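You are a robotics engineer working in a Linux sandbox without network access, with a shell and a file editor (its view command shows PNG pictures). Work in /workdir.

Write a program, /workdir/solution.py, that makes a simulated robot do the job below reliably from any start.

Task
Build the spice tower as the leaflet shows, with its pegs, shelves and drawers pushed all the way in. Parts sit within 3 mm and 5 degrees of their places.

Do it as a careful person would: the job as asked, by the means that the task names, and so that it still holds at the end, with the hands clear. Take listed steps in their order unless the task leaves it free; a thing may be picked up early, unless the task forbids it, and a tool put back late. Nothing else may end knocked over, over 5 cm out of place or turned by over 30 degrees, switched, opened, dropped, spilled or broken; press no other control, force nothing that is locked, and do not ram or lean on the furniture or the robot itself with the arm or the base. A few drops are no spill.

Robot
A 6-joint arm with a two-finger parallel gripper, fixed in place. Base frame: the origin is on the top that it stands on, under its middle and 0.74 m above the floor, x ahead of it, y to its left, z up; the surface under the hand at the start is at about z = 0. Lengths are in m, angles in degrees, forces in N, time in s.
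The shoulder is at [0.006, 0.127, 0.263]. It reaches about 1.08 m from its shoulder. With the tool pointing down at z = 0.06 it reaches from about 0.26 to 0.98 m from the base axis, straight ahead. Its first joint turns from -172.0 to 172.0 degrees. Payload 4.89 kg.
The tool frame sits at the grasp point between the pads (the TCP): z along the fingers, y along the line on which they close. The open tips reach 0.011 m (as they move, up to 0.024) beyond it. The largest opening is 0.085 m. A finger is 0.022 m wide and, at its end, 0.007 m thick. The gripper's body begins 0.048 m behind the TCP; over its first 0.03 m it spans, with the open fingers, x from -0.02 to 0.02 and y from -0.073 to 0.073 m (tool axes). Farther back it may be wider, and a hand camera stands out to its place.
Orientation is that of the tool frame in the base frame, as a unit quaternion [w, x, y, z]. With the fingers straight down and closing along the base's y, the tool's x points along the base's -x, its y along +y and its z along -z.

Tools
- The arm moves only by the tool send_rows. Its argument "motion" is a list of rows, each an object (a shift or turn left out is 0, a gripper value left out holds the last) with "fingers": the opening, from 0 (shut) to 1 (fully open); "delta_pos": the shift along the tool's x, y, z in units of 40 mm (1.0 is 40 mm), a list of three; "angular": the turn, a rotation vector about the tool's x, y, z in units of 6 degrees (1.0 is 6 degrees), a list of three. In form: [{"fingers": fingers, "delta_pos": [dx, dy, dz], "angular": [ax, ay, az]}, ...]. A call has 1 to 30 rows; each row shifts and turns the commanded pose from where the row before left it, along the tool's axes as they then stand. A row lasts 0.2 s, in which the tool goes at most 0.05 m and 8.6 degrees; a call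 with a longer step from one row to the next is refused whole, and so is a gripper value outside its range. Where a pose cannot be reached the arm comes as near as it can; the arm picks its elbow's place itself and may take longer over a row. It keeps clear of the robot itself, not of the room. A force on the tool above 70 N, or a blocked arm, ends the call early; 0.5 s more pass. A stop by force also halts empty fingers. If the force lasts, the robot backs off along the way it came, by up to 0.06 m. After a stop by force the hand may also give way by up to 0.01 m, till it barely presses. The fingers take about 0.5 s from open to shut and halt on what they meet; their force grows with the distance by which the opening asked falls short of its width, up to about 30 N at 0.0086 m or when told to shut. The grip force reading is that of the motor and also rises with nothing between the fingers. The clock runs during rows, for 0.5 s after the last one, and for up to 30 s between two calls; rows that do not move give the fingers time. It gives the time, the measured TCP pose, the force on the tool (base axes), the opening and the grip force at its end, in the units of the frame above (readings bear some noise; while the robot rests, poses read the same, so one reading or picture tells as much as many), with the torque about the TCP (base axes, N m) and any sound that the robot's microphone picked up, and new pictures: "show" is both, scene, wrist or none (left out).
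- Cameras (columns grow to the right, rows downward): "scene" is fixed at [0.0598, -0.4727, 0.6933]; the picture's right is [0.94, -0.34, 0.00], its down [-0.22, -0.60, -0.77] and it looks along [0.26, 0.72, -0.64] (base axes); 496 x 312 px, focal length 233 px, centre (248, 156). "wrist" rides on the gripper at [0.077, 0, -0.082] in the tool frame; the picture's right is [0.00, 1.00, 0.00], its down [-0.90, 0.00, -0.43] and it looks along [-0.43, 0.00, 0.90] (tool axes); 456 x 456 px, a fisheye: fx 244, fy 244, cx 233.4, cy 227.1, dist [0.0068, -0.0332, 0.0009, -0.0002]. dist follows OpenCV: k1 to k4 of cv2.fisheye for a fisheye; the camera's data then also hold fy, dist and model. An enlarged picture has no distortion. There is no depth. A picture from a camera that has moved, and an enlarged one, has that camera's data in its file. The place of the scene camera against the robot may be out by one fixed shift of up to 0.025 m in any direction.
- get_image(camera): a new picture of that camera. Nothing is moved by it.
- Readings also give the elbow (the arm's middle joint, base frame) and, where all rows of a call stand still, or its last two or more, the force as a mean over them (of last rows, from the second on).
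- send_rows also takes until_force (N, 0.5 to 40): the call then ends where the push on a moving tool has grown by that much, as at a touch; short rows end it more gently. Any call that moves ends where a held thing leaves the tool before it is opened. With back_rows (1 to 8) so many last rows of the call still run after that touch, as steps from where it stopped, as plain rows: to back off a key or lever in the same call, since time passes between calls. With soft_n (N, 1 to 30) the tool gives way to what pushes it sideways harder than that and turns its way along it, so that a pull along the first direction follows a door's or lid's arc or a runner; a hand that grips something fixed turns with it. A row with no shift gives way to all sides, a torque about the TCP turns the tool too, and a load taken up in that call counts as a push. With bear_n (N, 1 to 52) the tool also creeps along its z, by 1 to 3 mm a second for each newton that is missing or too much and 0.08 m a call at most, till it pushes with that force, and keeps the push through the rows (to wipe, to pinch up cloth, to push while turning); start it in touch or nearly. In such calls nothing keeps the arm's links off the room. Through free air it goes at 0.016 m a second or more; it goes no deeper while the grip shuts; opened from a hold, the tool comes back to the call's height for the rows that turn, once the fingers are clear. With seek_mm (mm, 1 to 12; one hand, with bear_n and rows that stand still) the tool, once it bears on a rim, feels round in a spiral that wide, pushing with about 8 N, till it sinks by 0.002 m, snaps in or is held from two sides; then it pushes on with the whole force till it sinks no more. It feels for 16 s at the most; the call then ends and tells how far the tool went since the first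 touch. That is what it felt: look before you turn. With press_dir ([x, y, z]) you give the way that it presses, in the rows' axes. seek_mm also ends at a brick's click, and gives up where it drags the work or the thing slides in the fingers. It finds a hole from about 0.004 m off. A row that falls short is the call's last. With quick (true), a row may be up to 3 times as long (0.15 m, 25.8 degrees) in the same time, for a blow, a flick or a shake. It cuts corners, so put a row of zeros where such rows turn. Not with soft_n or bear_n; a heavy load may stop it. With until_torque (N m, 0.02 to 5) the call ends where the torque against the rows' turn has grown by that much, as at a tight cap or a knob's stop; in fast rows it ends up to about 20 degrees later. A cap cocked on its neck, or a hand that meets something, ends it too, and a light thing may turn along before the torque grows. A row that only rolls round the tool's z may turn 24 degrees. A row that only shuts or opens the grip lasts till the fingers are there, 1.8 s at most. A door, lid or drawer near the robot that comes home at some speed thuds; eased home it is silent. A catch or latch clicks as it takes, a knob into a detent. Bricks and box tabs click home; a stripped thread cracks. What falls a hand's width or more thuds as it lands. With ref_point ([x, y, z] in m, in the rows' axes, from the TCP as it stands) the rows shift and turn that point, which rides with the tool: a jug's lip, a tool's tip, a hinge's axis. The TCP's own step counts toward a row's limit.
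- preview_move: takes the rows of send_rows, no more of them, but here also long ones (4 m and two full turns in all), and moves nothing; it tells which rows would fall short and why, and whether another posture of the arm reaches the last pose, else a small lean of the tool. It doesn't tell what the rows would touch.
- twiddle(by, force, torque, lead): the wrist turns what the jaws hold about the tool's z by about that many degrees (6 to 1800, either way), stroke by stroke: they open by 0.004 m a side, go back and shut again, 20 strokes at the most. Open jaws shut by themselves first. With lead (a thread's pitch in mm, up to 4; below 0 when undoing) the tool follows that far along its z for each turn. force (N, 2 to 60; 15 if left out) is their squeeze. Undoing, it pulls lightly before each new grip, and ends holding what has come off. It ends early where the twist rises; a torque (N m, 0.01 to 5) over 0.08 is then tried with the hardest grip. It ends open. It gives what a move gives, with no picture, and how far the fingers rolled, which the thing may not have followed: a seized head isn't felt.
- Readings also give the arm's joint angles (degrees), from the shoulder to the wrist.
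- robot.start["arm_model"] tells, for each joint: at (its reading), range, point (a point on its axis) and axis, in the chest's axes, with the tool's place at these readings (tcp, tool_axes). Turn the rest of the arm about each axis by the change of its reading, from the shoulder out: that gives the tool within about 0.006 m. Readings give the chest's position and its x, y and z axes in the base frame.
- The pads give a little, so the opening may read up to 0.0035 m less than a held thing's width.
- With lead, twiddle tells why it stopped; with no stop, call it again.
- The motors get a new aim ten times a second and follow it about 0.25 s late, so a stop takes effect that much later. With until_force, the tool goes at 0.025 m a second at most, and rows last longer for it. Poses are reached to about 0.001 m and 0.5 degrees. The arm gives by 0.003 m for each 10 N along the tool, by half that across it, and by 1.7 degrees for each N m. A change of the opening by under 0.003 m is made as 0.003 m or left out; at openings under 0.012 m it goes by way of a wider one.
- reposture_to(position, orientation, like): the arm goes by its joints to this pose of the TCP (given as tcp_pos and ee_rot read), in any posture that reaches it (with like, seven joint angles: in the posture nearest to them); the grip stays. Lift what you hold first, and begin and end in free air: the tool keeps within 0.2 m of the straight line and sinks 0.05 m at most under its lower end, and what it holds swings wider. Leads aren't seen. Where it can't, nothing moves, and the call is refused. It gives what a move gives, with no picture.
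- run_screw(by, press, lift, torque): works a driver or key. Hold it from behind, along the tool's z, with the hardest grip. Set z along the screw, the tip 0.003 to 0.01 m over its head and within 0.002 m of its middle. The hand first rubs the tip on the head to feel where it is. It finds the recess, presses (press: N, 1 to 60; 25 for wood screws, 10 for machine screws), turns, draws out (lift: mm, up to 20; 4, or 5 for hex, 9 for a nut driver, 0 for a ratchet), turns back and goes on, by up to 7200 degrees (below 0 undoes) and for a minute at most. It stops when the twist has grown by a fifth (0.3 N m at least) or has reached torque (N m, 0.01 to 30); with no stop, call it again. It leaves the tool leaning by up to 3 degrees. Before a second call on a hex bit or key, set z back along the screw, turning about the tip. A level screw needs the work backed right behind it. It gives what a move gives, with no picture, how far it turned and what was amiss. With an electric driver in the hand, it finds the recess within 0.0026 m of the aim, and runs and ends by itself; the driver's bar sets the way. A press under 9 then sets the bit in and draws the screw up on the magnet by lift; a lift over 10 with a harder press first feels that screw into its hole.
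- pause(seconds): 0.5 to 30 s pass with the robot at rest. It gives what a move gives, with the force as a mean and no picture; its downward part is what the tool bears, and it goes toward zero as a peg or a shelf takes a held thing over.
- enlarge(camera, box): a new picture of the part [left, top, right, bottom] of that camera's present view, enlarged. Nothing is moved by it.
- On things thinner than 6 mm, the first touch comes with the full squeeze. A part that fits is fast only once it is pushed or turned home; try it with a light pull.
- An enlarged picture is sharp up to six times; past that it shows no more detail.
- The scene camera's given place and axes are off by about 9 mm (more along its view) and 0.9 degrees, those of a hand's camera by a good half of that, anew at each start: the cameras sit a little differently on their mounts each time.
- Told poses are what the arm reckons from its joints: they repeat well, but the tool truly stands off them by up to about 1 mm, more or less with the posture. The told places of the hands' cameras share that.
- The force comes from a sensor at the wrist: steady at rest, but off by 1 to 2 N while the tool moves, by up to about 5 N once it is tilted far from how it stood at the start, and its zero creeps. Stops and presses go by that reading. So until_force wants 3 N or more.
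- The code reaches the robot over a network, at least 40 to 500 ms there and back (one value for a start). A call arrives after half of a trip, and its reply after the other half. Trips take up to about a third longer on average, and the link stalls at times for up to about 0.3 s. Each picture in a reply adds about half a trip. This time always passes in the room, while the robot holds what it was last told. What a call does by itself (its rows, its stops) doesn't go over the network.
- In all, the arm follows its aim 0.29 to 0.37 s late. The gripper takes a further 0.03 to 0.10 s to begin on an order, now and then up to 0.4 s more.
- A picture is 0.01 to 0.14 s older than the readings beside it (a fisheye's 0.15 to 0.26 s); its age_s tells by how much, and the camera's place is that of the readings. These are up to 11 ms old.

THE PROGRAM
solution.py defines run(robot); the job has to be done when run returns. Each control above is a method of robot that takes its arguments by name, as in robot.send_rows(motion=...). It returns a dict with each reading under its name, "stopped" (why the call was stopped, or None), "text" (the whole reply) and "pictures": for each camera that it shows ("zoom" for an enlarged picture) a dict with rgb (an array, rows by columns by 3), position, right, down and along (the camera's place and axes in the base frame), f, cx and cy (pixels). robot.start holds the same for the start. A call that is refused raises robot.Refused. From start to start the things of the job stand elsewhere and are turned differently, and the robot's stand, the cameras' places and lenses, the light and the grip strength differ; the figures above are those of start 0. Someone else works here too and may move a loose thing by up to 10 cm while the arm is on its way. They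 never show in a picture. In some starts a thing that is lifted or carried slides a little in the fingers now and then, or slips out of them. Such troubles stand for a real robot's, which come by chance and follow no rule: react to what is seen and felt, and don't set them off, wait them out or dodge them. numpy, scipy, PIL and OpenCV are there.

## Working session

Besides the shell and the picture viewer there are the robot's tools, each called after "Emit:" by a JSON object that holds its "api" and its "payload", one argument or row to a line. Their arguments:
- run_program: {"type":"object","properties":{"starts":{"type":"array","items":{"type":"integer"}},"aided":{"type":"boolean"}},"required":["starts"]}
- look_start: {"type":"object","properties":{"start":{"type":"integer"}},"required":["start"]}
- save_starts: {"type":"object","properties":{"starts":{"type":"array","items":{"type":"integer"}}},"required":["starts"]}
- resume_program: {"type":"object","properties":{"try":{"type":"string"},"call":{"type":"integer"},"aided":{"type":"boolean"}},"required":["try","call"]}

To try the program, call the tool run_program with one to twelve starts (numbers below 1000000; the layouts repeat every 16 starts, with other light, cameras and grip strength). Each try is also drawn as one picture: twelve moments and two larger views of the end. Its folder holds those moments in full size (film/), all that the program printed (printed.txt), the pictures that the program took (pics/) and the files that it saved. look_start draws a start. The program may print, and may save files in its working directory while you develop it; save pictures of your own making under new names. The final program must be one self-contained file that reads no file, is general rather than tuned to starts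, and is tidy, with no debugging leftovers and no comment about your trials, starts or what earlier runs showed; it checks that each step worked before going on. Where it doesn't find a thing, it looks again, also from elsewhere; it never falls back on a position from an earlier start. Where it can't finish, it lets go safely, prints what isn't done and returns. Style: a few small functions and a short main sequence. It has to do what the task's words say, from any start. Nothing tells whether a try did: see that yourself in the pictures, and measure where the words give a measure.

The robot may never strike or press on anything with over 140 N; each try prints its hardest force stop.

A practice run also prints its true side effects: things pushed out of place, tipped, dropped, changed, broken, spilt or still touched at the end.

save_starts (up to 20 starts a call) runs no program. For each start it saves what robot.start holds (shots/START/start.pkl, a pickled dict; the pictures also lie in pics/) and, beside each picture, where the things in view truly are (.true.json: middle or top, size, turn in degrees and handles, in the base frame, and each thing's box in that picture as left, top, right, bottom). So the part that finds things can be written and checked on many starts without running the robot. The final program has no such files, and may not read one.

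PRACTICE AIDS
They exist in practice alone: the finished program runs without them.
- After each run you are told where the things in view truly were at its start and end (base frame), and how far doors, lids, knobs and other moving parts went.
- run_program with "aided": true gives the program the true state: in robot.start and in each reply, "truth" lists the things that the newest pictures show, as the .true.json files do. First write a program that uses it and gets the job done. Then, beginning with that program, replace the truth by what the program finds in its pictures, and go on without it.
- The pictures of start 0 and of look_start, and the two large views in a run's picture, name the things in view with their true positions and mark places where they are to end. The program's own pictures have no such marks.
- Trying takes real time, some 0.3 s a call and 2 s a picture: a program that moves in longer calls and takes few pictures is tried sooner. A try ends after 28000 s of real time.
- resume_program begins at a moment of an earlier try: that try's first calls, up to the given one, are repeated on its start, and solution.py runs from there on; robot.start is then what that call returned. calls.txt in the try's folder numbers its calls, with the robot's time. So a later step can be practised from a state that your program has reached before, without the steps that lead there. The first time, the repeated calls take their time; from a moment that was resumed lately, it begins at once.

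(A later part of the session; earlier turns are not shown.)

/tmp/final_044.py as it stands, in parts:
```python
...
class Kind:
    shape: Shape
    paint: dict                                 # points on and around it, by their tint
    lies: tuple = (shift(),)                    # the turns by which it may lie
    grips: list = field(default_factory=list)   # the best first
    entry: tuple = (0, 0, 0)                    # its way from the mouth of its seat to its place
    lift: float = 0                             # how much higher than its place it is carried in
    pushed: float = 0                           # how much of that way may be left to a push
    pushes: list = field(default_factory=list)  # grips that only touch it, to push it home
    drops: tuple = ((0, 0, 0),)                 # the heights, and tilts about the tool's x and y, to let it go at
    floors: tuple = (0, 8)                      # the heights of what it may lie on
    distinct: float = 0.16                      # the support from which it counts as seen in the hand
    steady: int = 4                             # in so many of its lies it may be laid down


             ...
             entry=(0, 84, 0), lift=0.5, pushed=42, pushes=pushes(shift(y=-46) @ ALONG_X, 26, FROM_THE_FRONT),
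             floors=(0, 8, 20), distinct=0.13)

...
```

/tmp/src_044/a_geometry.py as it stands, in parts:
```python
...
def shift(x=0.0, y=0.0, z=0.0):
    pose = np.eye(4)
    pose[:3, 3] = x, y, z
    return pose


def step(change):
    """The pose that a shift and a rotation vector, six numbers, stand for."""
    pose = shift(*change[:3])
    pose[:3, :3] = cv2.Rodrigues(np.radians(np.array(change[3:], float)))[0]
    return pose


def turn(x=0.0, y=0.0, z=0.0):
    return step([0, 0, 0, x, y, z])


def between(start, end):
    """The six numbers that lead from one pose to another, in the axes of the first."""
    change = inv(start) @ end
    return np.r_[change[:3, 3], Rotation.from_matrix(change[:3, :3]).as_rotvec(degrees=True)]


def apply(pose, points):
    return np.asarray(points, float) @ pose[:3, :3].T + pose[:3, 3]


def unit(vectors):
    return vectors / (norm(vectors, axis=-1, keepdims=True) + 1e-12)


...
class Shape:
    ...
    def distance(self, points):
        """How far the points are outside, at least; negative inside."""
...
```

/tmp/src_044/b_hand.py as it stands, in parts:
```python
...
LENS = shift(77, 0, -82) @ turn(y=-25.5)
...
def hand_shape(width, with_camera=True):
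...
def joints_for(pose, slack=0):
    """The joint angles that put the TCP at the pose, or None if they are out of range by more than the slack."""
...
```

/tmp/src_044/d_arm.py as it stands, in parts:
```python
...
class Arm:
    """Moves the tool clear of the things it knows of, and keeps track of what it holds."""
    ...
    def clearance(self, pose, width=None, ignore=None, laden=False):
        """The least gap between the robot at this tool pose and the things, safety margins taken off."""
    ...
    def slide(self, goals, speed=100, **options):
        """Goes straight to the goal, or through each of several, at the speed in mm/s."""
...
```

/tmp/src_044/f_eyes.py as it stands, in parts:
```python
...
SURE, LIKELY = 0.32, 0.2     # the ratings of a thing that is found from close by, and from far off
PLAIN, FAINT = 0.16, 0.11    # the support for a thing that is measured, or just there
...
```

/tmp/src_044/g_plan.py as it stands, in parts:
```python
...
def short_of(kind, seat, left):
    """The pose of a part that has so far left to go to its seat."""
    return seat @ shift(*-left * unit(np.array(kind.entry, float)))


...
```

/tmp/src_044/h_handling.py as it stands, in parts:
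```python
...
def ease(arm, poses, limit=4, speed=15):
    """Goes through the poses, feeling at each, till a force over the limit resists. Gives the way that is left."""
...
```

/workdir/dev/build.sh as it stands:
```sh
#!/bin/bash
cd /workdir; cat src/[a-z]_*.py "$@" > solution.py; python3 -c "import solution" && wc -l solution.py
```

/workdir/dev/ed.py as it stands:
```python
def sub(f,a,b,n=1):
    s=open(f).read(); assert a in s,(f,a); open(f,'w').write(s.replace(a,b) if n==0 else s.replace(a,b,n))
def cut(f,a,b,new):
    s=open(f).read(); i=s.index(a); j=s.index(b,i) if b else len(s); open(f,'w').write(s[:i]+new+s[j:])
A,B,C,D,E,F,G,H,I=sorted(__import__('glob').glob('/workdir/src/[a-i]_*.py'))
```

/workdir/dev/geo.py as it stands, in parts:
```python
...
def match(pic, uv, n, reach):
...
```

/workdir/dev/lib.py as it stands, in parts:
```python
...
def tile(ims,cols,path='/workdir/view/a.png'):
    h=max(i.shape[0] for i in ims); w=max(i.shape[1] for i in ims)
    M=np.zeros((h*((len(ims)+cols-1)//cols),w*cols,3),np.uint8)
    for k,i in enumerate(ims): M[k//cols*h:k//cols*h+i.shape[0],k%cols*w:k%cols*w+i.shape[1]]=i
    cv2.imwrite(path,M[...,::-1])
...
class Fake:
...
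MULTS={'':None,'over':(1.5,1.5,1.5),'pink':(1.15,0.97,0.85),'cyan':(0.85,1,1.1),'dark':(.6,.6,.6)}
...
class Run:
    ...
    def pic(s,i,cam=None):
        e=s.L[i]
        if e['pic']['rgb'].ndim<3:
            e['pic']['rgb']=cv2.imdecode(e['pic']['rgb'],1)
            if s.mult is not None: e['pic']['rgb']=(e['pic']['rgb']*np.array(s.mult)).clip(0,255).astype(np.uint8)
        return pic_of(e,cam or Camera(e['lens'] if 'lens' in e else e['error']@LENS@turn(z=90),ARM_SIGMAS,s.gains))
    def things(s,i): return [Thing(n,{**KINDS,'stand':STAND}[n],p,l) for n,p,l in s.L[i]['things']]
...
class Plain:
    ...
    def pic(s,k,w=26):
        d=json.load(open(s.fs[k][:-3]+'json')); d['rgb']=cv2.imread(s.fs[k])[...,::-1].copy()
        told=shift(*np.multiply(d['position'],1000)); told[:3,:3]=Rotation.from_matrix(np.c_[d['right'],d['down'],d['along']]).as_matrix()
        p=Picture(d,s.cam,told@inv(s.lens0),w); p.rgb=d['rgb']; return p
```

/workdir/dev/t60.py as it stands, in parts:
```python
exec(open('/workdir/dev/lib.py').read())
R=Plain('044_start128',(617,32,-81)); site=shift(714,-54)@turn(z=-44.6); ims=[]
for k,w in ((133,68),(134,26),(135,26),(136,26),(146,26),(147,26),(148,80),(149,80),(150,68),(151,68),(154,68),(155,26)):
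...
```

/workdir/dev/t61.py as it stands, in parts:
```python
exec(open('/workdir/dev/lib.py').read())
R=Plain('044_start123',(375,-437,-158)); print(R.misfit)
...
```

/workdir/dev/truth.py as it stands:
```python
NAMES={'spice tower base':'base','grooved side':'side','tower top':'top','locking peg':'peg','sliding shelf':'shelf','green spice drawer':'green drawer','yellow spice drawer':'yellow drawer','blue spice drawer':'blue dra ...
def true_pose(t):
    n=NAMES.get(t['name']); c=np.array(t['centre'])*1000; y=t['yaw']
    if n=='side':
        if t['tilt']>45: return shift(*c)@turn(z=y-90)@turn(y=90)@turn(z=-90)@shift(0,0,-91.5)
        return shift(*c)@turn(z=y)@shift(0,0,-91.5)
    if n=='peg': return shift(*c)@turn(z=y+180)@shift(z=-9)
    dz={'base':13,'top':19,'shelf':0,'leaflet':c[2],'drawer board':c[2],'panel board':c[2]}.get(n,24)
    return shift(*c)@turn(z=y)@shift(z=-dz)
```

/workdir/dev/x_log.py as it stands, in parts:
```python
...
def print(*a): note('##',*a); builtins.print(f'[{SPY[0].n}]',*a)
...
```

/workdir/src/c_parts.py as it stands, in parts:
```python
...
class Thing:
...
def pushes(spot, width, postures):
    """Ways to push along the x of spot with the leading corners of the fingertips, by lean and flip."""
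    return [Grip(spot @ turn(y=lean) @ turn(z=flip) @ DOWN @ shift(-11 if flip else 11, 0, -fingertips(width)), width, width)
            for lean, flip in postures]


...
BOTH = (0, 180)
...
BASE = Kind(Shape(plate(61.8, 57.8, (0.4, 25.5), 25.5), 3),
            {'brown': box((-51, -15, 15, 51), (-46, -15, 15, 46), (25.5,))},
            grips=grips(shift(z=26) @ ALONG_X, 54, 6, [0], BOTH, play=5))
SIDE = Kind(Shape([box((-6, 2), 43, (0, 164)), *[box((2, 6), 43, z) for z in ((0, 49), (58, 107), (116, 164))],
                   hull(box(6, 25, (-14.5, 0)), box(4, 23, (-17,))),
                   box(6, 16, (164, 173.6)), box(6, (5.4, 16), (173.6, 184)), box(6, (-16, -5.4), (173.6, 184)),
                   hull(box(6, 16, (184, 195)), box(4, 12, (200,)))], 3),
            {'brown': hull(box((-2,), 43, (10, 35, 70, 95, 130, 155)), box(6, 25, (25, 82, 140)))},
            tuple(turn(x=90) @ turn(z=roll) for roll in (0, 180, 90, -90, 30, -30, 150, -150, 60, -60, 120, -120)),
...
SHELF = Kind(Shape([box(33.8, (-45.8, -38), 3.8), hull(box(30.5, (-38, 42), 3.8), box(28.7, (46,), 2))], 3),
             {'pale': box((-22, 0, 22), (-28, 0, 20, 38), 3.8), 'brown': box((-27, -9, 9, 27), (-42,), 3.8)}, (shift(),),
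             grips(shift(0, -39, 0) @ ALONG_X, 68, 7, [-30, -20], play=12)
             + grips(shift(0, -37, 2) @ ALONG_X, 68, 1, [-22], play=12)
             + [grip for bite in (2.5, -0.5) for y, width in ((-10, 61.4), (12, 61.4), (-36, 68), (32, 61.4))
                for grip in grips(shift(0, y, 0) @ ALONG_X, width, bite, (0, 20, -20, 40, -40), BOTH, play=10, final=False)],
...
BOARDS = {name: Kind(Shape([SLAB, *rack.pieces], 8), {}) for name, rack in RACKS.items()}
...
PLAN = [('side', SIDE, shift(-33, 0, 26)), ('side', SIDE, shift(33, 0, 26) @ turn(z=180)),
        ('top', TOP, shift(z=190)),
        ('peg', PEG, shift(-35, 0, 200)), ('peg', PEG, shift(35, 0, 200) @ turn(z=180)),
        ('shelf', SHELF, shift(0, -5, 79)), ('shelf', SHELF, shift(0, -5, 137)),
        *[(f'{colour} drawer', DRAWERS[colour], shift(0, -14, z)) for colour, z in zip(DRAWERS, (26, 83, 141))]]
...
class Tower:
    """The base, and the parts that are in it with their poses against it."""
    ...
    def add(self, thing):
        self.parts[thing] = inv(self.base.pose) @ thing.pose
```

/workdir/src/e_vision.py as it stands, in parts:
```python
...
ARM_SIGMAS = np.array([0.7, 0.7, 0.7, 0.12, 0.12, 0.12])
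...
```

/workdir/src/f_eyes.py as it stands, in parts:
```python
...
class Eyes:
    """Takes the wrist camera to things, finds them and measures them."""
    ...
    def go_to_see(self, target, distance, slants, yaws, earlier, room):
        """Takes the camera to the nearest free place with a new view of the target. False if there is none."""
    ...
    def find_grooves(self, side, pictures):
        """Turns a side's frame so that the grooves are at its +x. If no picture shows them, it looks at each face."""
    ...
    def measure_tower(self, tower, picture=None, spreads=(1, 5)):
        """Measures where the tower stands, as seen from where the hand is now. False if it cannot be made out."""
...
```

```bash
cd /workdir && cat > dev/t63.py <<'EOF'
exec(open('/workdir/dev/lib.py').read())
R=Plain('044_start128',(617,32,-81))
site=shift(714,-54)@turn(z=-44.6)
base=Thing('base',BASE,site); arm=R.arm; arm.things=[base]
for name,kind,place in PLAN[:7]: arm.things.append(Thing(name,kind,site@place))
t=arm.things[-1]; seat=t.pose
for i,push in enumerate(SHELF.pushes):
    print(i,[ (far,round(arm.clearance(short_of(SHELF,seat,far)@push.pose,push.width,t),1)) for far in (70,30,4,0,-2.4)], joints_for(seat@push.pose,7))
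    hand=hand_shape(26)
    for far in (4,0,-2.4):
        pts=apply(short_of(SHELF,seat,far)@push.pose,hand.points)
        print('   ',far,[(u.name,round(u.kind.shape.distance(apply(inv(u.pose),pts)).min(),1)) for u in arm.things])
for k in range(150,160):
    p=R.pic(k); print(k,between(site,p.tool))
ims=[cv2.resize(R.pic(k).rgb,(380,380)) for k in range(150,158)]
for k,im in zip(range(150,158),ims): cv2.putText(im,str(k),(2,15),0,.6,(255,0,255),2)
tile(ims,4)
EOF
python3 dev/t63.py; python3 - <<'EOF'
L=[l.split() for l in open('/workdir/runs/044_start128/calls.txt')]
k=0; out=[]
for l in L:
    if l[-1] in('enlarge','get_image'):
        if 148<=k<=158: out.append(f'pic{k}@{l[0]}')
        k+=1
print(out)
EOF
head -3 runs/044_start128/calls.txt
```

```text
0 [(70, np.float64(-149.7)), (30, np.float64(-130.0)), (4, np.float64(-130.0)), (0, np.float64(-130.0)), (-2.4, np.float64(-130.0))] [-37.51  26.47 116.67 148.64  52.34 -81.03]
    4 [('base', np.float64(99.0)), ('side', np.float64(15.8)), ('side', np.float64(15.8)), ('top', np.float64(26.5)), ('peg', np.float64(72.5)), ('peg', np.float64(72.5)), ('shelf', np.float64(46.0)), ('shelf', np.float64(4.2))]
    0 [('base', np.float64(98.5)), ('side', np.float64(12.4)), ('side', np.float64(12.4)), ('top', np.float64(23.3)), ('peg', np.float64(68.8)), ('peg', np.float64(68.8)), ('shelf', np.float64(44.3)), ('shelf', np.float64(0.2))]
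    -2.4 [('base', np.float64(98.3)), ('side', np.float64(10.6)), ('side', np.float64(10.6)), ('top', np.float64(21.5)), ('peg', np.float64(66.6)), ('peg', np.float64(66.6)), ('shelf', np.float64(43.4)), ('shelf', np.float64(-2.2))]
1 [(70, np.float64(-181.9)), (30, np.float64(-130.0)), (4, np.float64(-130.0)), (0, np.float64(-130.0)), (-2.4, np.float64(-130.0))] [-41.74  29.97 119.56 152.94  40.08 -85.56]
    4 [('base', np.float64(95.3)), ('side', np.float64(15.6)), ('side', np.float64(15.6)), ('top', np.float64(34.8)), ('peg', np.float64(80.4)), ('peg', np.float64(80.4)), ('shelf', np.float64(41.6)), ('shelf', np.float64(4.2))]
    0 [('base', np.float64(94.9)), ('side', np.float64(12.2)), ('side', np.float64(12.2)), ('top', np.float64(31.7)), ('peg', np.float64(77.1)), ('peg', np.float64(77.1)), ('shelf', np.float64(40.0)), ('shelf', np.float64(0.2))]
    -2.4 [('base', np.float64(94.8)), ('side', np.float64(10.3)), ('side', np.float64(10.3)), ('top', np.float64(30.0)), ('peg', np.float64(74.9)), ('peg', np.float64(74.9)), ('shelf', np.float64(39.2)), ('shelf', np.float64(-2.2))]
2 [(70, np.float64(-172.4)), (30, np.float64(-153.3)), (4, np.float64(-145.6)), (0, np.float64(-133.6)), (-2.4, np.float64(-133.6))] [-45.03  34.91 121.1  155.2   28.    89.08]
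    4 [('base', np.float64(92.4)), ('side', np.float64(15.1)), ('side', np.float64(15.1)), ('top', np.float64(43.1)), ('peg', np.float64(80.4)), ('peg', np.float64(80.4)), ('shelf', np.float64(37.7)), ('shelf', np.float64(4.2))]
    0 [('base', np.float64(92.1)), ('side', np.float64(11.7)), ('side', np.float64(11.7)), ('top', np.float64(40.1)), ('peg', np.float64(78.0)), ('peg', np.float64(78.0)), ('shelf', np.float64(36.3)), ('shelf', np.float64(0.2))]
    -2.4 [('base', np.float64(92.1)), ('side', np.float64(9.9)), ('side', np.float64(9.9)), ('top', np.float64(38.3)), ('peg', np.float64(76.6)), ('peg', np.float64(76.6)), ('shelf', np.float64(35.7)), ('shelf', np.float64(-2.2))]
150 [ -15.35 -187.05   52.33 -123.43  106.86   25.01]
151 [  -7.51 -170.92  154.18 -115.34  114.78   22.58]
152 [  -7.51 -170.92  154.28 -115.34  114.78   22.57]
153 [  -7.27 -140.41  153.54 -114.51  114.97   22.94]
154 [  -7.26 -140.41  153.54 -114.51  114.97   22.93]
155 [  -7.43 -144.12  147.91 -104.65  105.79   36.37]
156 [ -45.19 -158.29  281.2   -81.53  116.96   31.17]
157 [  30.52 -159.1   281.64 -121.89   86.12   46.57]
158 [  79.57 -110.08  193.93 -134.95   71.13   51.02]
159 [ -13.99 -134.47  193.6   -97.12  107.08   36.66]
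['pic148@477', 'pic149@480', 'pic150@483', 'pic151@485', 'pic152@486', 'pic153@488', 'pic154@489', 'pic155@503', 'pic156@514', 'pic157@516', 'pic158@518']
1 2.0 s send_rows
2 5.3 s send_rows
3 5.6 s get_image
```

View /workdir/view/a.png

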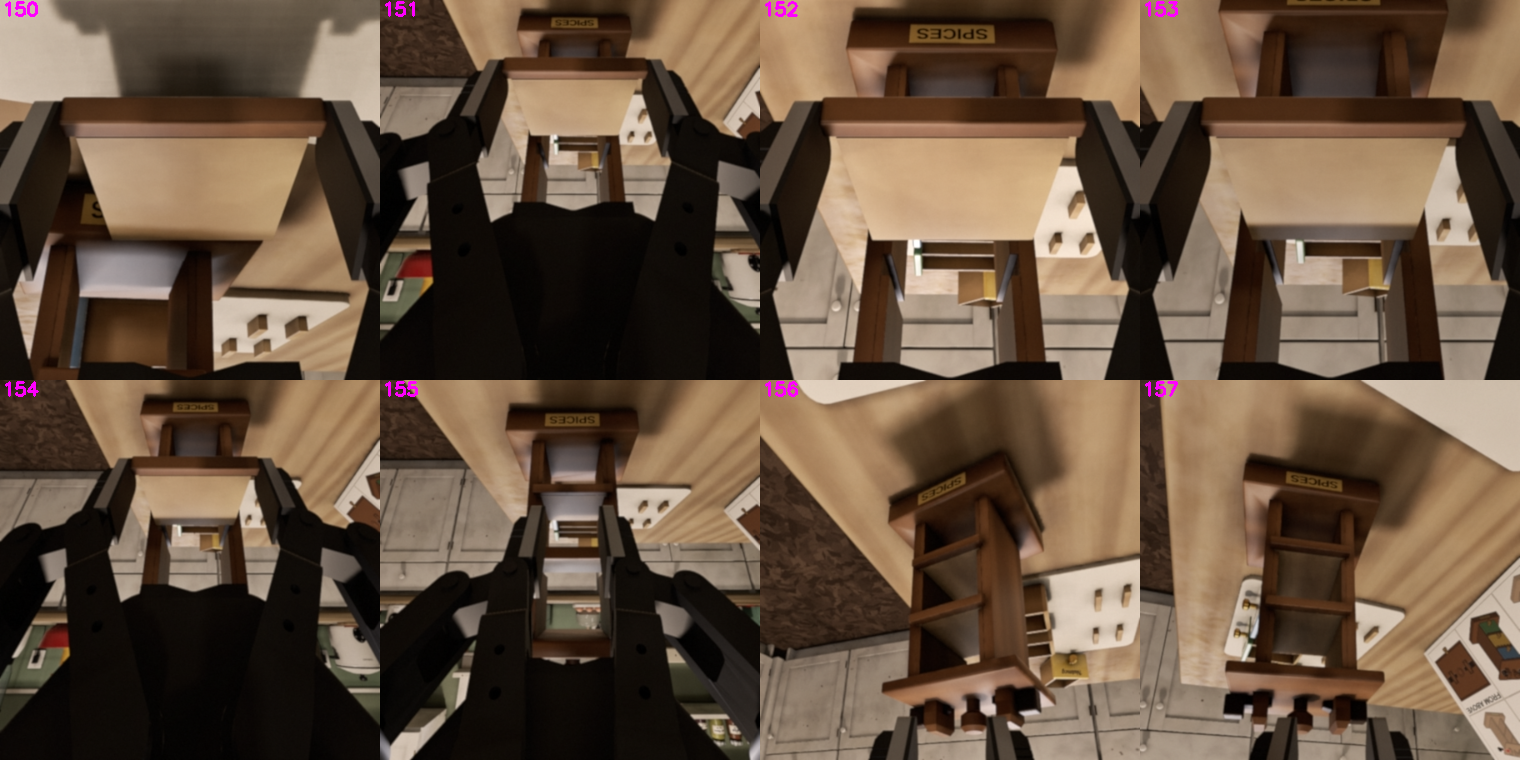

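```bash
cd /workdir && sed -n '489,518p' runs/044_start128/calls.txt | awk '{printf "%s %s %s | ",$1,$2,$4}'; echo; cat > /tmp/mk.py <<'EOF'
exec(open('/workdir/dev/lib.py').read())
R=Plain('044_start128',(617,32,-81))
open('/workdir/dev/x_push128.py','w').write(f'''

np.set_printoptions(precision=1,suppress=True,linewidth=200)
class Tell:
    def __init__(s,r): s.r=r; s.Refused=r.Refused; s.start=r.send_rows(motion=[{{}}],show='wrist'); s.site=shift(714,-54)@turn(z=-44.6); s.say(s.start)
    def say(s,r):
        out=[]
        for t in r.get('truth') or []:
            if t['name'] in('spice tower base','sliding shelf','locking peg'): out.append(f"{{t['name'][-5:]}}{{apply(inv(s.site),np.array(t['centre'])*1000)}}y{{t['yaw']:.0f}}t{{t['tilt']}}")
        print('   ',*out)
    def __getattr__(s,n):
        def call(**k):
            if n=='send_rows': k['show']='scene'
            r=getattr(s.r,n)(**k)
            if n=='send_rows':
                print(len(k['motion']),apply(inv(s.site),np.array(r['tcp_pos'])*1000),'F',np.array(r['contact_force'])@s.site[:3,:3],r['stopped'],r.get('sound')); s.say(r)
            return r
        return call
def run(robot):
    robot=Tell(robot); arm=Arm(robot); eyes=Eyes(arm); eyes.camera.lens=np.array({R.cam.lens.tolist()}); eyes.camera.sigmas=ARM_SIGMAS; eyes.camera.gains=np.array({list(map(float,R.cam.gains))})
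    site=robot.site; base=Thing('base',BASE,site); tower=Tower(base); arm.things.append(base)
    arm.things.append(Thing('drawer board',BOARDS['drawer board'],shift(500,-330)))
    arm.things.pop()
    for name,kind,place in PLAN[:7]:
        t=Thing(name,kind,site@place); arm.things.append(t); tower.add(t)
    t.pose=short_of(SHELF,t.pose,0.65*42); tower.add(t); tower.done=6
    print(eyes.measure_tower(tower),between(site,base.pose))
    push=SHELF.pushes[0]; thing=t; short=0.65*42
    def tool(far): return short_of(thing.kind, tower.base.pose @ place, far) @ push.pose
    arm.slide(tool(short + 16), 50, rest=4)
    left = ease(arm, [tool(far) for far in [*np.linspace(short, 0, int(short) // 10 + 2), -1.2, -2.4]], 1.5) - 2.4
    print('left',left)
    arm.slide(tool(left + 7), 8, rest=0)
    arm.slide(tool(70), 70)
    for k in (156,157):
        arm.slide(np.array({[R.pic(k).tool.tolist() for k in (156,157)]})[k-156],100)
''')
EOF
python3 /tmp/mk.py && dev/build.sh dev/x_push128.py
```

```text
489 1091.1 enlarge | 490 1093.4 send_rows | 491 1095.5 send_rows | 492 1097.6 send_rows | 493 1099.7 send_rows | 494 1102.1 send_rows | 495 1104.6 send_rows | 496 1107.1 send_rows | 497 1109.5 send_rows | 498 1112.0 send_rows | 499 1113.3 send_rows | 500 1115.6 send_rows | 501 1117.1 send_rows | 502 1119.4 send_rows | 503 1119.7 enlarge | 504 1122.4 send_rows | 505 1125.2 send_rows | 506 1127.5 send_rows | 507 1130.0 send_rows | 508 1132.3 send_rows | 509 1134.2 send_rows | 510 1135.4 send_rows | 511 1137.3 send_rows | 512 1139.5 send_rows | 513 1142.0 send_rows | 514 1142.3 enlarge | 515 1145.4 send_rows | 516 1145.7 enlarge | 517 1148.8 send_rows | 518 1149.0 enlarge | 
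2076 solution.py
```

Emit:
{"api": "resume_program", "payload": {
  "try": "044_start128",
  "call": 503,
  "aided": true
}}

```text
start 128: the program ran to its end; ended at 1150 s after 13 calls; force stops 0; side effects: none; picture: runs/045_start128/film.png
truly, at the start (base frame, m): spice tower base middle [0.617, 0.032, 0.013], turned -81.0 degrees; grooved side middle [0.437, -0.114, 0.051], turned 128.0 degrees; locking peg middle [0.616, -0.11, 0.007], turned -63.0 degrees; sliding shelf middle [0.754, 0.189, 0.024], turned 44.0 degrees; grooved side middle [0.469, -0.155, 0.051], turned 128.0 degrees; locking peg middle [0.546, -0.176, 0.017], turned -171.0 degrees; sliding shelf middle [0.834, 0.265, 0.024], turned 44.0 degrees; tower top middle [0.465, -0.281, 0.027], turned -28.0 degrees; green spice drawer middle [0.888, 0.128, 0.032], turned 44.0 degrees; yellow spice drawer middle [0.962, 0.284, 0.029], turned -72.0 degrees; blue spice drawer middle [0.824, 0.068, 0.032], turned 44.0 degrees; spice tower leaflet middle [0.478, 0.22, 0.133], turned 54.0 degrees
truly, at the end (base frame, m): spice tower base middle [0.711, -0.049, 0.013], turned -45.0 degrees; grooved side middle [0.735, -0.071, 0.118], turned -45.0 degrees; locking peg middle [0.737, -0.073, 0.209], turned -45.0 degrees; sliding shelf middle [0.708, -0.051, 0.137], turned -45.0 degrees; grooved side middle [0.688, -0.025, 0.118], turned 135.0 degrees; locking peg middle [0.686, -0.022, 0.209], turned 135.0 degrees; sliding shelf middle [0.708, -0.052, 0.079], turned -45.0 degrees; tower top middle [0.712, -0.048, 0.209], turned 135.0 degrees; green spice drawer middle [0.888, 0.128, 0.032], turned 44.0 degrees; yellow spice drawer middle [0.962, 0.284, 0.029],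 turned -72.0 degrees; blue spice drawer middle [0.824, 0.068, 0.032], turned 44.0 degrees; tower panel board middle [0.494, -0.187, 0.012], turned 38.0 degrees
     base[-5.6  1.5 13. ]y-45t0 g peg[ 30.4   1.9 209. ]y-45t0 shelf[ -5.9 -31.1 137. ]y-45t0 g peg[-41.7   2.4 209. ]y135t0 shelf[-5.7 -2.8 79. ]y-45t0
True [-5.6  1.3  0.1 -0.   0.  -0. ]
7 [  -5.2 -115.8  149. ] F [1.1 0.1 1.3] None None
     base[-5.6  1.5 13. ]y-45t0 shelf[ -5.9 -31.1 137. ]y-45t0 shelf[-5.7 -2.8 79. ]y-45t0
10 [  -5.2 -100.5  149. ] F [0.8 0.1 0.7] None None
     base[-5.6  1.5 13. ]y-45t0 shelf[ -5.9 -31.1 137. ]y-45t0 shelf[-5.7 -2.8 79. ]y-45t0
8 [ -5.4 -91.5 148.5] F [ 1.1 -0.4  0.7] None None
     base[-5.6  1.5 13. ]y-45t0 shelf[ -6.5 -21.9 137. ]y-44t0 shelf[-5.7 -2.8 79. ]y-45t0
8 [ -5.5 -82.1 148.7] F [0.6 0.3 0.9] None None
     base[-5.6  1.5 13. ]y-45t0 shelf[ -5.7 -12.7 137. ]y-45t0 shelf[-5.7 -2.8 79. ]y-45t0
8 [ -5.5 -73.3 148.8] F [ 1.1 -0.1  1.2] None None
     base[-5.6  1.5 13. ]y-45t0 shelf[ -6.4  -3.5 137. ]y-45t0 shelf[-5.7 -2.8 79. ]y-45t0
5 [ -5.2 -71.5 148.9] F [ 1.2 -1.4  1.2] None None
     base[-5.6  1.5 13. ]y-45t0 shelf[ -6.4  -2.1 137. ]y-45t0 shelf[-5.7 -2.8 79. ]y-45t0
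5 [ -5.1 -71.  149.3] F [ 1.3 -1.7  2.1] None None
     base[-5.6  1.5 13. ]y-45t0 shelf[ -6.4  -2.1 137. ]y-45t0 shelf[-5.7 -2.8 79. ]y-45t0
left -1.7993861720273767
5 [ -6.  -77.5 149.3] F [1.3 0.7 1. ] None None
     base[-5.6  1.5 13. ]y-45t0 shelf[ -6.4  -2.1 137. ]y-45t0 shelf[-5.7 -2.8 79. ]y-45t0
7 [  -6.1 -142.7  149.1] F [0.8 0.9 1.5] None None
     base[-5.6  1.5 13. ]y-45t0 shelf[ -6.4  -2.1 137. ]y-45t0 shelf[-5.7 -2.8 79. ]y-45t0
9 [ -46.1 -158.5  281.2] F [1.5 0.2 1. ] None None
     base[-5.6  1.5 13. ]y-45t0 shelf[ -6.4  -2.1 137. ]y-45t0 shelf[-5.7 -2.8 79. ]y-45t0
10 [  30.2 -159.1  281.5] F [0.3 0.3 0.9] None None
     base[-5.6  1.5 13. ]y-45t0 shelf[ -6.4  -2.1 137. ]y-45t0 shelf[-5.7 -2.8 79. ]y-45t0
```

```bash
cd /workdir; cat > solution.py <<'EOF'
import numpy as np
def run(robot):
    print(robot.start['text'][:1500])
    for t in robot.start.get('truth') or []: print(t['name'], t['centre'], t['yaw'], t['tilt'])
    r = robot.send_rows(motion=[{}], show='both')
    print(r['text'][:600])
    for t in r.get('truth') or []: print(t['name'], t['centre'], t['yaw'], t['tilt'])
EOF
```

```text
(no output)
```

Emit:
{"api": "resume_program", "payload": {
  "try": "044_start128",
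  "call": 510,
  "aided": true
}}

```text
start 128: the program ran to its end; ended at 1137 s after 1 calls; force stops 1, the hardest at 70 N; side effects: none; picture: runs/046_start128/film.png
truly, at the start (base frame, m): spice tower base middle [0.617, 0.032, 0.013], turned -81.0 degrees; grooved side middle [0.437, -0.114, 0.051], turned 128.0 degrees; locking peg middle [0.616, -0.11, 0.007], turned -63.0 degrees; sliding shelf middle [0.754, 0.189, 0.024], turned 44.0 degrees; grooved side middle [0.469, -0.155, 0.051], turned 128.0 degrees; locking peg middle [0.546, -0.176, 0.017], turned -171.0 degrees; sliding shelf middle [0.834, 0.265, 0.024], turned 44.0 degrees; tower top middle [0.465, -0.281, 0.027], turned -28.0 degrees; green spice drawer middle [0.888, 0.128, 0.032], turned 44.0 degrees; yellow spice drawer middle [0.962, 0.284, 0.029], turned -72.0 degrees; blue spice drawer middle [0.824, 0.068, 0.032], turned 44.0 degrees; spice tower leaflet middle [0.478, 0.22, 0.133], turned 54.0 degrees
truly, at the end (base frame, m): spice tower base middle [0.721, -0.045, 0.013], turned -36.0 degrees; grooved side middle [0.748, -0.064, 0.118], turned -36.0 degrees; sliding shelf middle [0.719, -0.049, 0.137], turned -36.0 degrees; grooved side middle [0.695, -0.026, 0.118], turned 144.0 degrees; sliding shelf middle [0.719, -0.05, 0.079], turned -36.0 degrees; tower top middle [0.722, -0.045, 0.209], turned 144.0 degrees; green spice drawer middle [0.888, 0.128, 0.032], turned 44.0 degrees; blue spice drawer middle [0.824, 0.068, 0.032], turned 44.0 degrees; tower panel board middle [0.494, -0.187, 0.012], turned 38.0 degrees; tower drawer board middle [0.844, 0.174, 0.01], turned 44.0 degrees; spice tower leaflet middle [0.478, 0.22, 0.133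], turned 54.0 degrees
time: 1135.4
tcp_pos: [0.6588, -0.1008, 0.149]
ee_rot: [0.299, -0.362, 0.874, 0.126]
contact_force: [1.1, -0.4, 1.0]
mean force: [-18.72, -8.23, 16.55]
ft_torque: [-0.03, 0.18, 0.08]
grip_width: 0.0264
grasp_force: 0.2
joint angles: [-37.2, 26.0, 0.0, 117.5, 149.3, 52.5, -80.3]
elbow: [0.213, -0.1073, 0.645]
joints allow a turn about the tool's z of: [250.0, -90.0]
chest position: [-0.0001, 0.0, 0.2631]
chest axes: [[1.0, 0.0, 0.0], [0.0, 1.0, 0.0], [0.0, 0.0, 1.0]]
stops so far: 1, the hardest at 70 N
stopped in row 3: the force on the tool passed its limit at 70 N (the readings are from after the stop); the commanded pose is now the measured one
spice tower base [0.721, -0.045, 0.013] -36.0 0
grooved side [0.748, -0.064, 0.118] -36.0 0
sliding shelf [0.718, -0.049, 0.137] -36.0 0
grooved side [0.694, -0.026, 0.118] 144.0 0
sliding shelf [0.718, -0.05, 0.079] -36.0 0
tower top [0.721, -0.045, 0.209] 144.0 0
green spice drawer [0.888, 0.128, 0.032] 44.0 0
yellow spice drawer [0.962, 0.284, 0.029] -72.0 5
blue spice drawer [0.824, 0.068, 0.032] 44.0 0
tower panel board [0.494, -0.187, 0.012] 38.0 0
tower drawer board [0.844, 0.174, 0.01] 44.0 0
spice tower leaflet [0.478, 0.22, 0.133] 54.0 0
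time: 1136.5
tcp_pos: [0.6588, -0.1009, 0.1491]
ee_rot: [0.299, -0.362, 0.874, 0.126]
contact_force: [1.2, -0.1, 1.1]
mean force: [0.98, -0.22, 1.17]
ft_torque: [-0.06, 0.2, 0.07]
grip_width: 0.0264
grasp_force: 0.0
joint angles: [-37.2, 26.0, 0.0, 117.6, 149.3, 52.5, -80.3]
elbow: [0.213, -0.1073, 0.645]
joints allow a turn about the tool's z of: [250.0, -90.0]
chest position: [-0.0001, 0.0, 0.2631]
chest axes: [[1.0, 0.0, 0.0], [0.0, 1.0, 0.0], [0.0, 0.0, 1.0]]
stops so far: 1, the hardest at 70 N
spice tower base [0.721, -0.045, 0.013] -36.0 0
grooved side [0.748, -0.064, 0.118] -36.0 0
sliding shelf [0.719, -0.049, 0.137] -36.0 0
grooved side [0.695, -0.026, 0.118] 144.0 0
sliding shelf [0.719, -0.05, 0.079] -36.0 0
tower top [0.722, -0.045, 0.209] 144.0 0
green spice drawer [0.888, 0.128, 0.032] 44.0 0
blue spice drawer [0.824, 0.068, 0.032] 44.0 0
tower panel board [0.494, -0.187, 0.012] 38.0 0
tower drawer board [0.844, 0.174, 0.01] 44.0 0
spice tower leaflet [0.478, 0.22, 0.133] 54.0 0
```

```bash
cd /workdir; dev/build.sh
```

```text
2040 solution.py
```

```bash
cd /workdir && cat > /tmp/p.py <<'EOF'
import glob,re
for f in sorted(glob.glob('/workdir/runs/03[467]_*/log.txt')):
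    L=open(f).read().split('\n'); step=None
    for i,l in enumerate(L):
        if 'STEP' in l: step=l.split('STEP')[1].split()[:2]
        if l.endswith('push_home') and step[1]!='peg':
            e=next((x for x in L[i:i+8] if ' ease ' in x),None); ins=next((x for x in L[i:i+16] if ' inspect ' in x),'')
            if not e: continue
            Fs=re.findall(r'\[([^\]]*)\]',e.split(' F ')[1]); mags=[round(sum(float(v)**2 for v in s.split())**.5,1) for s in Fs]
            m=re.findall(r'\[([^\]]*)\]',ins)
            print(f.split('/')[-2][4:],step[0],step[1][:5],'left',round(float(e.split(' ease ')[1].split()[0])-2.4,1),mags[3:],'y',m[2].split()[1] if len(m)>2 else '')
EOF
python3 /tmp/p.py | awk '{printf "%s | ", $0} NR%2==0 {print ""}' | cut -c1-150 | head -48; grep -l "force stops [1-9]" -r runs/04*/printed.txt | head
```

```text
start66 5 shelf left 0.3 [0.9, 3.8] y 1. | start66 6 shelf left 0.7 [1.6] y 0.1 | 
start66 7 green left 0.4 [1.6] y 0.5 | start66 8 yello left -1.1 [0.8, 1.0, 4.9] y 0.7 | 
start66 9 blue left -0.2 [1.5, 2.2] y 0.3 | start67 5 shelf left 0.1 [0.9, 3.8] y 0.3 | 
start67 6 shelf left -0.6 [0.3, 2.6] y -0.1 | start67 7 green left 0.4 [1.3, 4.2] y 0.3 | 
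start67 8 yello left 0.8 [2.5] y 0.5 | start67 9 blue left -0.4 [0.8, 2.7] y 0.4 | 
start75 5 shelf left -0.2 [0.4, 2.5] y 1.1 | start75 6 shelf left -0.9 [0.7, 2.0] y 0.8 | 
start75 7 green left -1.0 [0.9, 0.4, 4.4] y 1.2 | start75 8 yello left -2.0 [0.5, 0.8, 0.5] y 0.4 | 
start76 5 shelf left 1.2 [3.2] y 0.9 | start76 6 shelf left -0.4 [1.4, 3.1] y 0.3 | 
start76 7 green left -0.0 [0.7, 4.3] y -0.1 | start76 8 yello left -0.5 [0.1, 2.2] y -0.5 | 
start76 9 blue left -0.4 [1.5, 3.0] y -0.3 | start81 5 shelf left -0.3 [0.2, 3.0] y 1. | 
start81 6 shelf left -0.6 [0.9, 1.8] y 0. | start81 7 green left 1.1 [2.3] y 1. | 
start81 8 yello left -0.2 [0.8, 1.7] y 0.5 | start81 9 blue left -0.4 [0.6, 3.0] y -0.5 | 
start82 5 shelf left 1.0 [1.6] y 1.1 | start82 6 shelf left 0.4 [2.6] y -0.1 | 
start82 7 green left 0.3 [1.3, 3.0] y 0.9 | start82 8 yello left -1.1 [0.7, 0.7, 4.4] y 0.6 | 
start82 9 blue left -0.3 [0.8, 3.0] y 0.6 | start84 5 shelf left -0.3 [0.3, 2.1] y 0.7 | 
start84 6 shelf left -2.0 [0.6, 0.5, 1.8] y 0.4 | start84 7 green left -2.4 [0.7, 0.3, 0.9] y -0.7 | 
start84 8 yello left -2.1 [1.1, 0.6, 1.8] y 1.2 | start84 9 blue left -1.0 [0.8, 2.2] y 1. | 
start85 5 shelf left 1.6 [3.9] y 0.3 | start85 6 shelf left 0.9 [2.4] y -0.4 | 
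start85 7 green left 1.6 [4.4] y 0.4 | start85 8 yello left 2.4 [2.1] y -0.1 | 
start85 9 blue left 1.2 [3.4] y -0.2 | start86 5 shelf left -0.2 [0.2, 2.6] y 1. | 
start86 6 shelf left -2.3 [0.2, 1.6, 2.1] y -0.2 | start86 7 green left 0.4 [0.2, 4.6] y 0.4 | 
start86 8 yello left -1.5 [0.5, 0.8, 2.7] y 1.1 | start86 9 blue left -0.6 [1.2, 1.8] y 0.1 | 
start88 5 shelf left -0.3 [0.5, 3.0] y 0.9 | start88 6 shelf left -0.9 [0.3, 2.4] y 0.2 | 
start88 7 green left 0.5 [0.7, 4.0] y 0.6 | start88 8 yello left -1.4 [1.0, 0.9, 3.7] y 0.9 | 
start88 9 blue left -0.5 [0.6, 2.4] y -0.2 | start89 5 shelf left -1.4 [0.7, 1.5, 2.8] y 1.1 | 
start89 6 shelf left -0.9 [1.2, 1.6] y 0.3 | start89 7 green left 8.1 [] y -7.5 | 
start89 7 green left -1.2 [2.0] y 1.2 | start89 8 yello left -1.8 [0.9, 0.6, 3.0] y 0.1 | 
start89 9 blue left 0.3 [2.1] y 0.4 | start91 5 shelf left 0.1 [3.5] y 1. | 
start91 6 shelf left -0.4 [0.2, 1.9] y 0.3 | start91 7 green left -0.4 [1.2, 3.2] y 0.8 | 
start91 8 yello left -1.0 [0.6, 2.6] y 0.5 | start91 9 blue left 0.5 [1.9] y -0.4 | 
start92 5 shelf left -0.6 [1.1, 3.7] y 1. | start92 6 shelf left -0.9 [1.3, 3.1] y -0.2 | 
start92 7 green left -0.2 [1.5, 2.8] y 0.5 | start92 8 yello left -0.8 [0.7, 2.6] y -0.6 | 
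start92 9 blue left 0.6 [1.9] y 0. | start93 5 shelf left -1.4 [0.4, 0.9, 4.4] y 1.1 | 
start93 6 shelf left -2.1 [0.5, 0.5, 3.0] y 0.6 | start93 7 green left -0.4 [1.3, 4.1] y 0.8 | 
start93 8 yello left -2.2 [0.3, 0.2, 0.5] y 0.4 | start93 9 blue left -2.1 [0.7, 1.4, 3.3] y 0.2 | 
start94 5 shelf left -0.5 [0.8, 1.6] y 0.9 | start94 6 shelf left -0.9 [1.2, 2.5] y 0.3 | 
start94 7 green left -1.4 [0.3, 2.2] y 0.9 | start94 8 yello left -1.6 [0.5, 1.1, 4.0] y 0.2 | 
start94 9 blue left -0.3 [0.6, 3.1] y -0. | 
```

```bash
cd /workdir && cat > /tmp/e1.py <<'EOF'
exec(open('dev/ed.py').read())
sub(C,'''    drops: tuple = ((0, 0, 0),) ''','''    overruns: tuple = (1.2, 2.4)                # the steps past its place in which a push feels for the end stop
    drops: tuple = ((0, 0, 0),) ''')
sub(C,'''             floors=(0, 8, 20), distinct=0.13)''','''             overruns=(1.2,), floors=(0, 8, 20), distinct=0.13)''')
sub(H,'''    left = ease(arm, [tool(far) for far in [*np.linspace(short, 0, int(short) // 10 + 2), -1.2, -2.4]], 1.5) - 2.4
''','''    stations = [*np.linspace(short, 0, int(short) // 10 + 2), *np.negative(thing.kind.overruns)]
    left = ease(arm, [tool(far) for far in stations], 1.5) + stations[-1]
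''')
EOF
python3 /tmp/e1.py; dev/build.sh; awk 'length>130' solution.py; diff /tmp/final_044.py solution.py; cat dev/t10.py | head -60
```

```text
2042 solution.py
255a256
>     overruns: tuple = (1.2, 2.4)                # the steps past its place in which a push feels for the end stop
351c352
<              floors=(0, 8, 20), distinct=0.13)
---
>              overruns=(1.2,), floors=(0, 8, 20), distinct=0.13)
873a875
>     overall: float = 0   # the same without regard to the crosswise ones
914,915c916,917
<     return Match(guess @ step(change), inv(known), (weights @ found / (weights.sum(1) + 3)).min(),
<                  len(found) / len(shape.points) / len(pictures))
---
>     supports = weights @ found / (weights.sum(1) + 3)
>     return Match(guess @ step(change), inv(known), supports.min(), supports[0], len(found) / len(shape.points) / len(pictures))
933a936,945
> def groove_support(pose, picture, others):
>     """How plainly the grooves of a side at this pose show as dark stripes, from -1 to 1; 0 if its face is not in view."""
>     strips = [box((6.2,), tuple(range(-35, 36, 5)), (53.5 + off, 111.5 + off)) for off in (-11, 0, 11)]
>     seen = np.all([picture.shows_of(SIDE.shape, pose, strip, others) for strip in strips], axis=0)
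>     if seen.sum() < 8 or unit(apply(inv(pose), picture.eye) - SIDE.shape.middle)[0] < 0.2:
>         return 0
>     below, inside, above = (picture.colours(apply(pose, strip))[seen].mean(1) for strip in strips)
>     return np.clip(np.median(np.minimum(below, above) - inside) / 0.1 - 1, -1, 1)
> 
> 
1134d1145
< SHADED = 0.06                # and for one that shows only its dark edge in the tower
1215a1227,1228
>             if thing.kind is SIDE:
>                 self.find_grooves(thing, pictures)
1250a1264,1276
>     def find_grooves(self, side, pictures):
>         """Turns a side's frame so that the grooves are at its +x. If no picture shows them, it looks at each face."""
>         faces, others = [side.pose, side.pose @ turn(z=180)], scenery(self.around(side))
> 
>         def supports():
>             return np.array([[groove_support(face, picture, others) for picture in pictures] for face in faces])
> 
>         for face in faces:
>             if supports().max() < 1:
>                 yaws = heading(face) + 180 + np.array([0, -25, 25])
>                 pictures = pictures + self.views(side.middle, 120, 280, 1, (35, 45, 25), yaws)
>         side.pose = faces[supports().sum(1).argmax()]
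> 
1335c1361
<         if match.support < (SHADED if kind is SHELF else PLAIN):
---
>         if (match.overall < LIKELY if kind is SHELF else match.support < PLAIN):    # a shelf's ends hardly show
1751c1777,1778
<     left = ease(arm, [tool(far) for far in [*np.linspace(short, 0, int(short) // 10 + 2), -1.2, -2.4]], 1.5) - 2.4
---
>     stations = [*np.linspace(short, 0, int(short) // 10 + 2), *np.negative(thing.kind.overruns)]
>     left = ease(arm, [tool(far) for far in stations], 1.5) + stations[-1]
"t10.py n_random steps layout... : dry run of the whole plan incl. regrips, with random drops at these steps (e.g. 0,1,4)"
exec(open('/workdir/dev/lib.py').read())
import os
np.set_printoptions(precision=0,suppress=True,linewidth=200)
def settle(kind,pose):
    lie=max(kind.lies[:1 if kind is TOP and pose[2,2]>0 else 99],key=lambda l:l[2,:3]@pose[2,:3]); R=(pose@inv(lie))
    return shift(*apply(pose,kind.shape.middle)[:2],0)@turn(z=heading(R))@lying(kind.shape,lie,24 if kind is SIDE and kind.shape.foot(pose)>23 else 8*(kind.shape.foot(pose)>7.5))
def ways_ok(arm,t,g,goal):
    "is there a way to the grip and from there to the goal pose of the thing"
    arm.aim=HUB; arm.load=None; r=''
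    arm.reply=dict(arm.reply,grip_width=g.opening/1000)
    if not arm.way_to(t.pose@g.pose@shift(z=-60)): r+='!to'
    arm.reply=dict(arm.reply,grip_width=g.width/1000)
    arm.aim=lifting(t,t.pose,g)[-1]@g.pose; arm.load,arm.grip,arm.hold=t,g,inv(g.pose)
    if not arm.way_to(goal@g.pose): r+='!from'
    arm.load=None
    if r: t.tries+=[(g,t.pose)]*2
    return r
def chain(arm,loose,seat):
    out=[]
    for _ in range(7):
        t,fitting,g=choose_part(arm,loose,seat)
        if g:
            r=ways_ok(arm,t,g,short_of(t.kind,seat,norm(t.kind.entry)+40)); out.append(f'G{t.kind.grips.index(g)}'+r)
            if r: continue
            return t,out
        for t in loose:
            p=regrip_plan(arm,t,takers(arm,t),fitting)
            if p:
                r=ways_ok(arm,t,p[0],lifting(t,p[1],p[0])[-1]); out.append(f'r{t.kind.grips.index(p[0])}'+r)
                if not r: t.pose=settle(t.kind,p[1])
                break
        else:
            t=loose[0]; p=shove_plan(arm,t)
            if not p: break
            d=(p[1]-p[0])[:3,3]; t.pose=shift(*unit(d)*(norm(d)-8))@t.pose; out.append('S')
    return loose[0],out+['NONE']
def setup(l):
    arm=Arm(Fake(l)); T=layout(l); T.sort(key=lambda t:t.name!='panel board'); arm.things+=T; g={t.name:t for t in T}
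    home=g['leaflet'].pose
    d=next(w*(f+30) for f in range(60,220,20) for w in (1,-1) if not hinders(arm,g['leaflet'],home@shift(w*f,20))) if hinders(arm,g['leaflet'],home) else 0
    print(f'L{d}',end=' '); g['leaflet'].pose=home@shift(d); b=g['base']; f=f'/tmp/site{l}.pkl'
    if not os.path.exists(f): pickle.dump(b.pose if workable(arm,b.pose,3) else choose_site(arm,b)[1],open(f,'wb'))
    b.pose=pickle.load(open(f,'rb'))
    return arm,T,g
if __name__=='__main__' and len(sys.argv)>3:
  steps=[int(x) for x in sys.argv[2].split(',')]
  for l in map(int,sys.argv[3:]):
    rng=np.random.default_rng(l)
    arm,T,g=setup(l); t0=time.time(); left=list(T); out=[]; extra=[]
    site=g['base'].pose; stage=staged(arm, arm.things + [Thing('tower', assembly(3), site)])
    for t in T*3:
        fitting = [grip for name, _, place in PLAN[3:] if name == t.name for grip in fitting_grips(stage, t, site @ place)]
        if fitting and not any(taking_grips(stage, t, t.pose, fitting if t.kind is PEG else t.kind.grips)):
            p=regrip_plan(stage,t,takers(arm,t),fitting); out.append(f"e-{t.name[:2]}{p and t.kind.grips.index(p[0])}")
            if p: t.pose=settle(t.kind,p[1])
    for n,(name,kind,place) in enumerate(PLAN):
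        seat=g['base'].pose@place; loose=[t for t in left if t.name==name]
        for k in range(int(sys.argv[1]) if n in steps else 0):
            t=loose[0]; keep=t.pose
```

```bash
cd /workdir && cat > /tmp/e1.py <<'EOF'
exec(open('dev/ed.py').read())
sub(F,'''        if (match.overall < LIKELY if kind is SHELF else match.support < PLAIN):    # a shelf's ends hardly show
''','''        there = match.overall > LIKELY if kind is SHELF else match.support > PLAIN    # a shelf's ends hardly show in the tower
        if not there:
''')
EOF
python3 /tmp/e1.py; dev/build.sh; awk 'length>130' solution.py; python3 -m pyflakes solution.py 2>&1 | head; cat > dev/t64.py <<'EOF'
exec(open('/workdir/dev/lib.py').read())
# find_grooves on logged pictures, from the right and from the flipped pose; the extra views are planned but not taken
n=bad=0; extra=[]
for d in sorted(glob.glob('/workdir/runs/03[467]_*/log.pkl')):
    R=Run(d.split('/')[-2],MULTS[sys.argv[1]] if len(sys.argv)>1 else None)
    first=next((i for i,e in enumerate(R.L) if sum(n=='side' for n,_,_ in e['things'])==2),None)
    if first is None: continue
    T=R.things(first); arm=Arm(Fake(0)); arm.things=T; eyes=Eyes(arm); arm.go=lambda way:setattr(arm,'aim',way[-1]); 
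    for side,ks in zip([t for t in T if t.name=='side'],((first-4,first-3),(first-2,first-1))):
        true=side.pose
        for f in BOTH:
            side.pose=true@turn(z=f); calls=[]; arm.aim=R.L[ks[1]]['T']
            def views(target,radius,distance,count,slants,yaws):
                ok=eyes.go_to_see(target,distance,slants,yaws,[],15); eye=apply(inv(true),apply(arm.aim,LENS[:3,3])); calls.append((ok,round(unit(eye-SIDE.shape.middle)[0],2))); return []
            eyes.views=views
            eyes.find_grooves(side,[R.pic(k) for k in ks]); n+=1; bad+=norm(between(true,side.pose))>1
            if calls: extra.append(calls)
        side.pose=true
print(n,bad,len(extra),extra[:8])
EOF
python3 dev/t64.py; python3 dev/t64.py over; python3 dev/t64.py dark; python3 dev/t59.py 2>&1 | tail -5
```

```text
2043 solution.py
python3.13: No module named pyflakes
72 1 36 [[(True, np.float64(0.52)), (True, np.float64(-0.57))], [(True, np.float64(-0.57)), (True, np.float64(0.52))], [(True, np.float64(0.52)), (True, np.float64(-0.52))], [(True, np.float64(-0.52)), (True, np.float64(0.52))], [(True, np.float64(0.52)), (True, np.float64(-0.52))], [(True, np.float64(-0.52)), (True, np.float64(0.52))], [(True, np.float64(0.52)), (True, np.float64(-0.57))], [(True, np.float64(-0.57)), (True, np.float64(0.52))]]
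72 1 36 [[(True, np.float64(0.52)), (True, np.float64(-0.57))], [(True, np.float64(-0.57)), (True, np.float64(0.52))], [(True, np.float64(0.52)), (True, np.float64(-0.52))], [(True, np.float64(-0.52)), (True, np.float64(0.52))], [(True, np.float64(0.52)), (True, np.float64(-0.52))], [(True, np.float64(-0.52)), (True, np.float64(0.52))], [(True, np.float64(0.52)), (True, np.float64(-0.57))], [(True, np.float64(-0.57)), (True, np.float64(0.52))]]
72 1 36 [[(True, np.float64(0.52)), (True, np.float64(-0.57))], [(True, np.float64(-0.57)), (True, np.float64(0.52))], [(True, np.float64(0.52)), (True, np.float64(-0.52))], [(True, np.float64(-0.52)), (True, np.float64(0.52))], [(True, np.float64(0.52)), (True, np.float64(-0.52))], [(True, np.float64(-0.52)), (True, np.float64(0.52))], [(True, np.float64(0.52)), (True, np.float64(-0.57))], [(True, np.float64(-0.57)), (True, np.float64(0.52))]]
037_start89 in5:0.44/0.37 ABSENT:0.03/0.03 in6:0.37/0.33
037_start91 in5:0.44/0.31 ABSENT:0.02/0.02 in6:0.38/0.29
037_start92 in5:0.36/0.18 ABSENT:-0.01/-0.01 in6:0.30/0.24
037_start93 in5:0.50/0.27 ABSENT:0.13/0.13 in6:0.48/0.22
037_start94 in5:0.51/0.34 ABSENT:0.07/0.03 in6:0.47/0.25
```

```bash
cd /workdir && dev/build.sh && cp solution.py /tmp/final_047.py && rm -rf /tmp/src_047 && cp -r src /tmp/src_047
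```

```text
2043 solution.py
```

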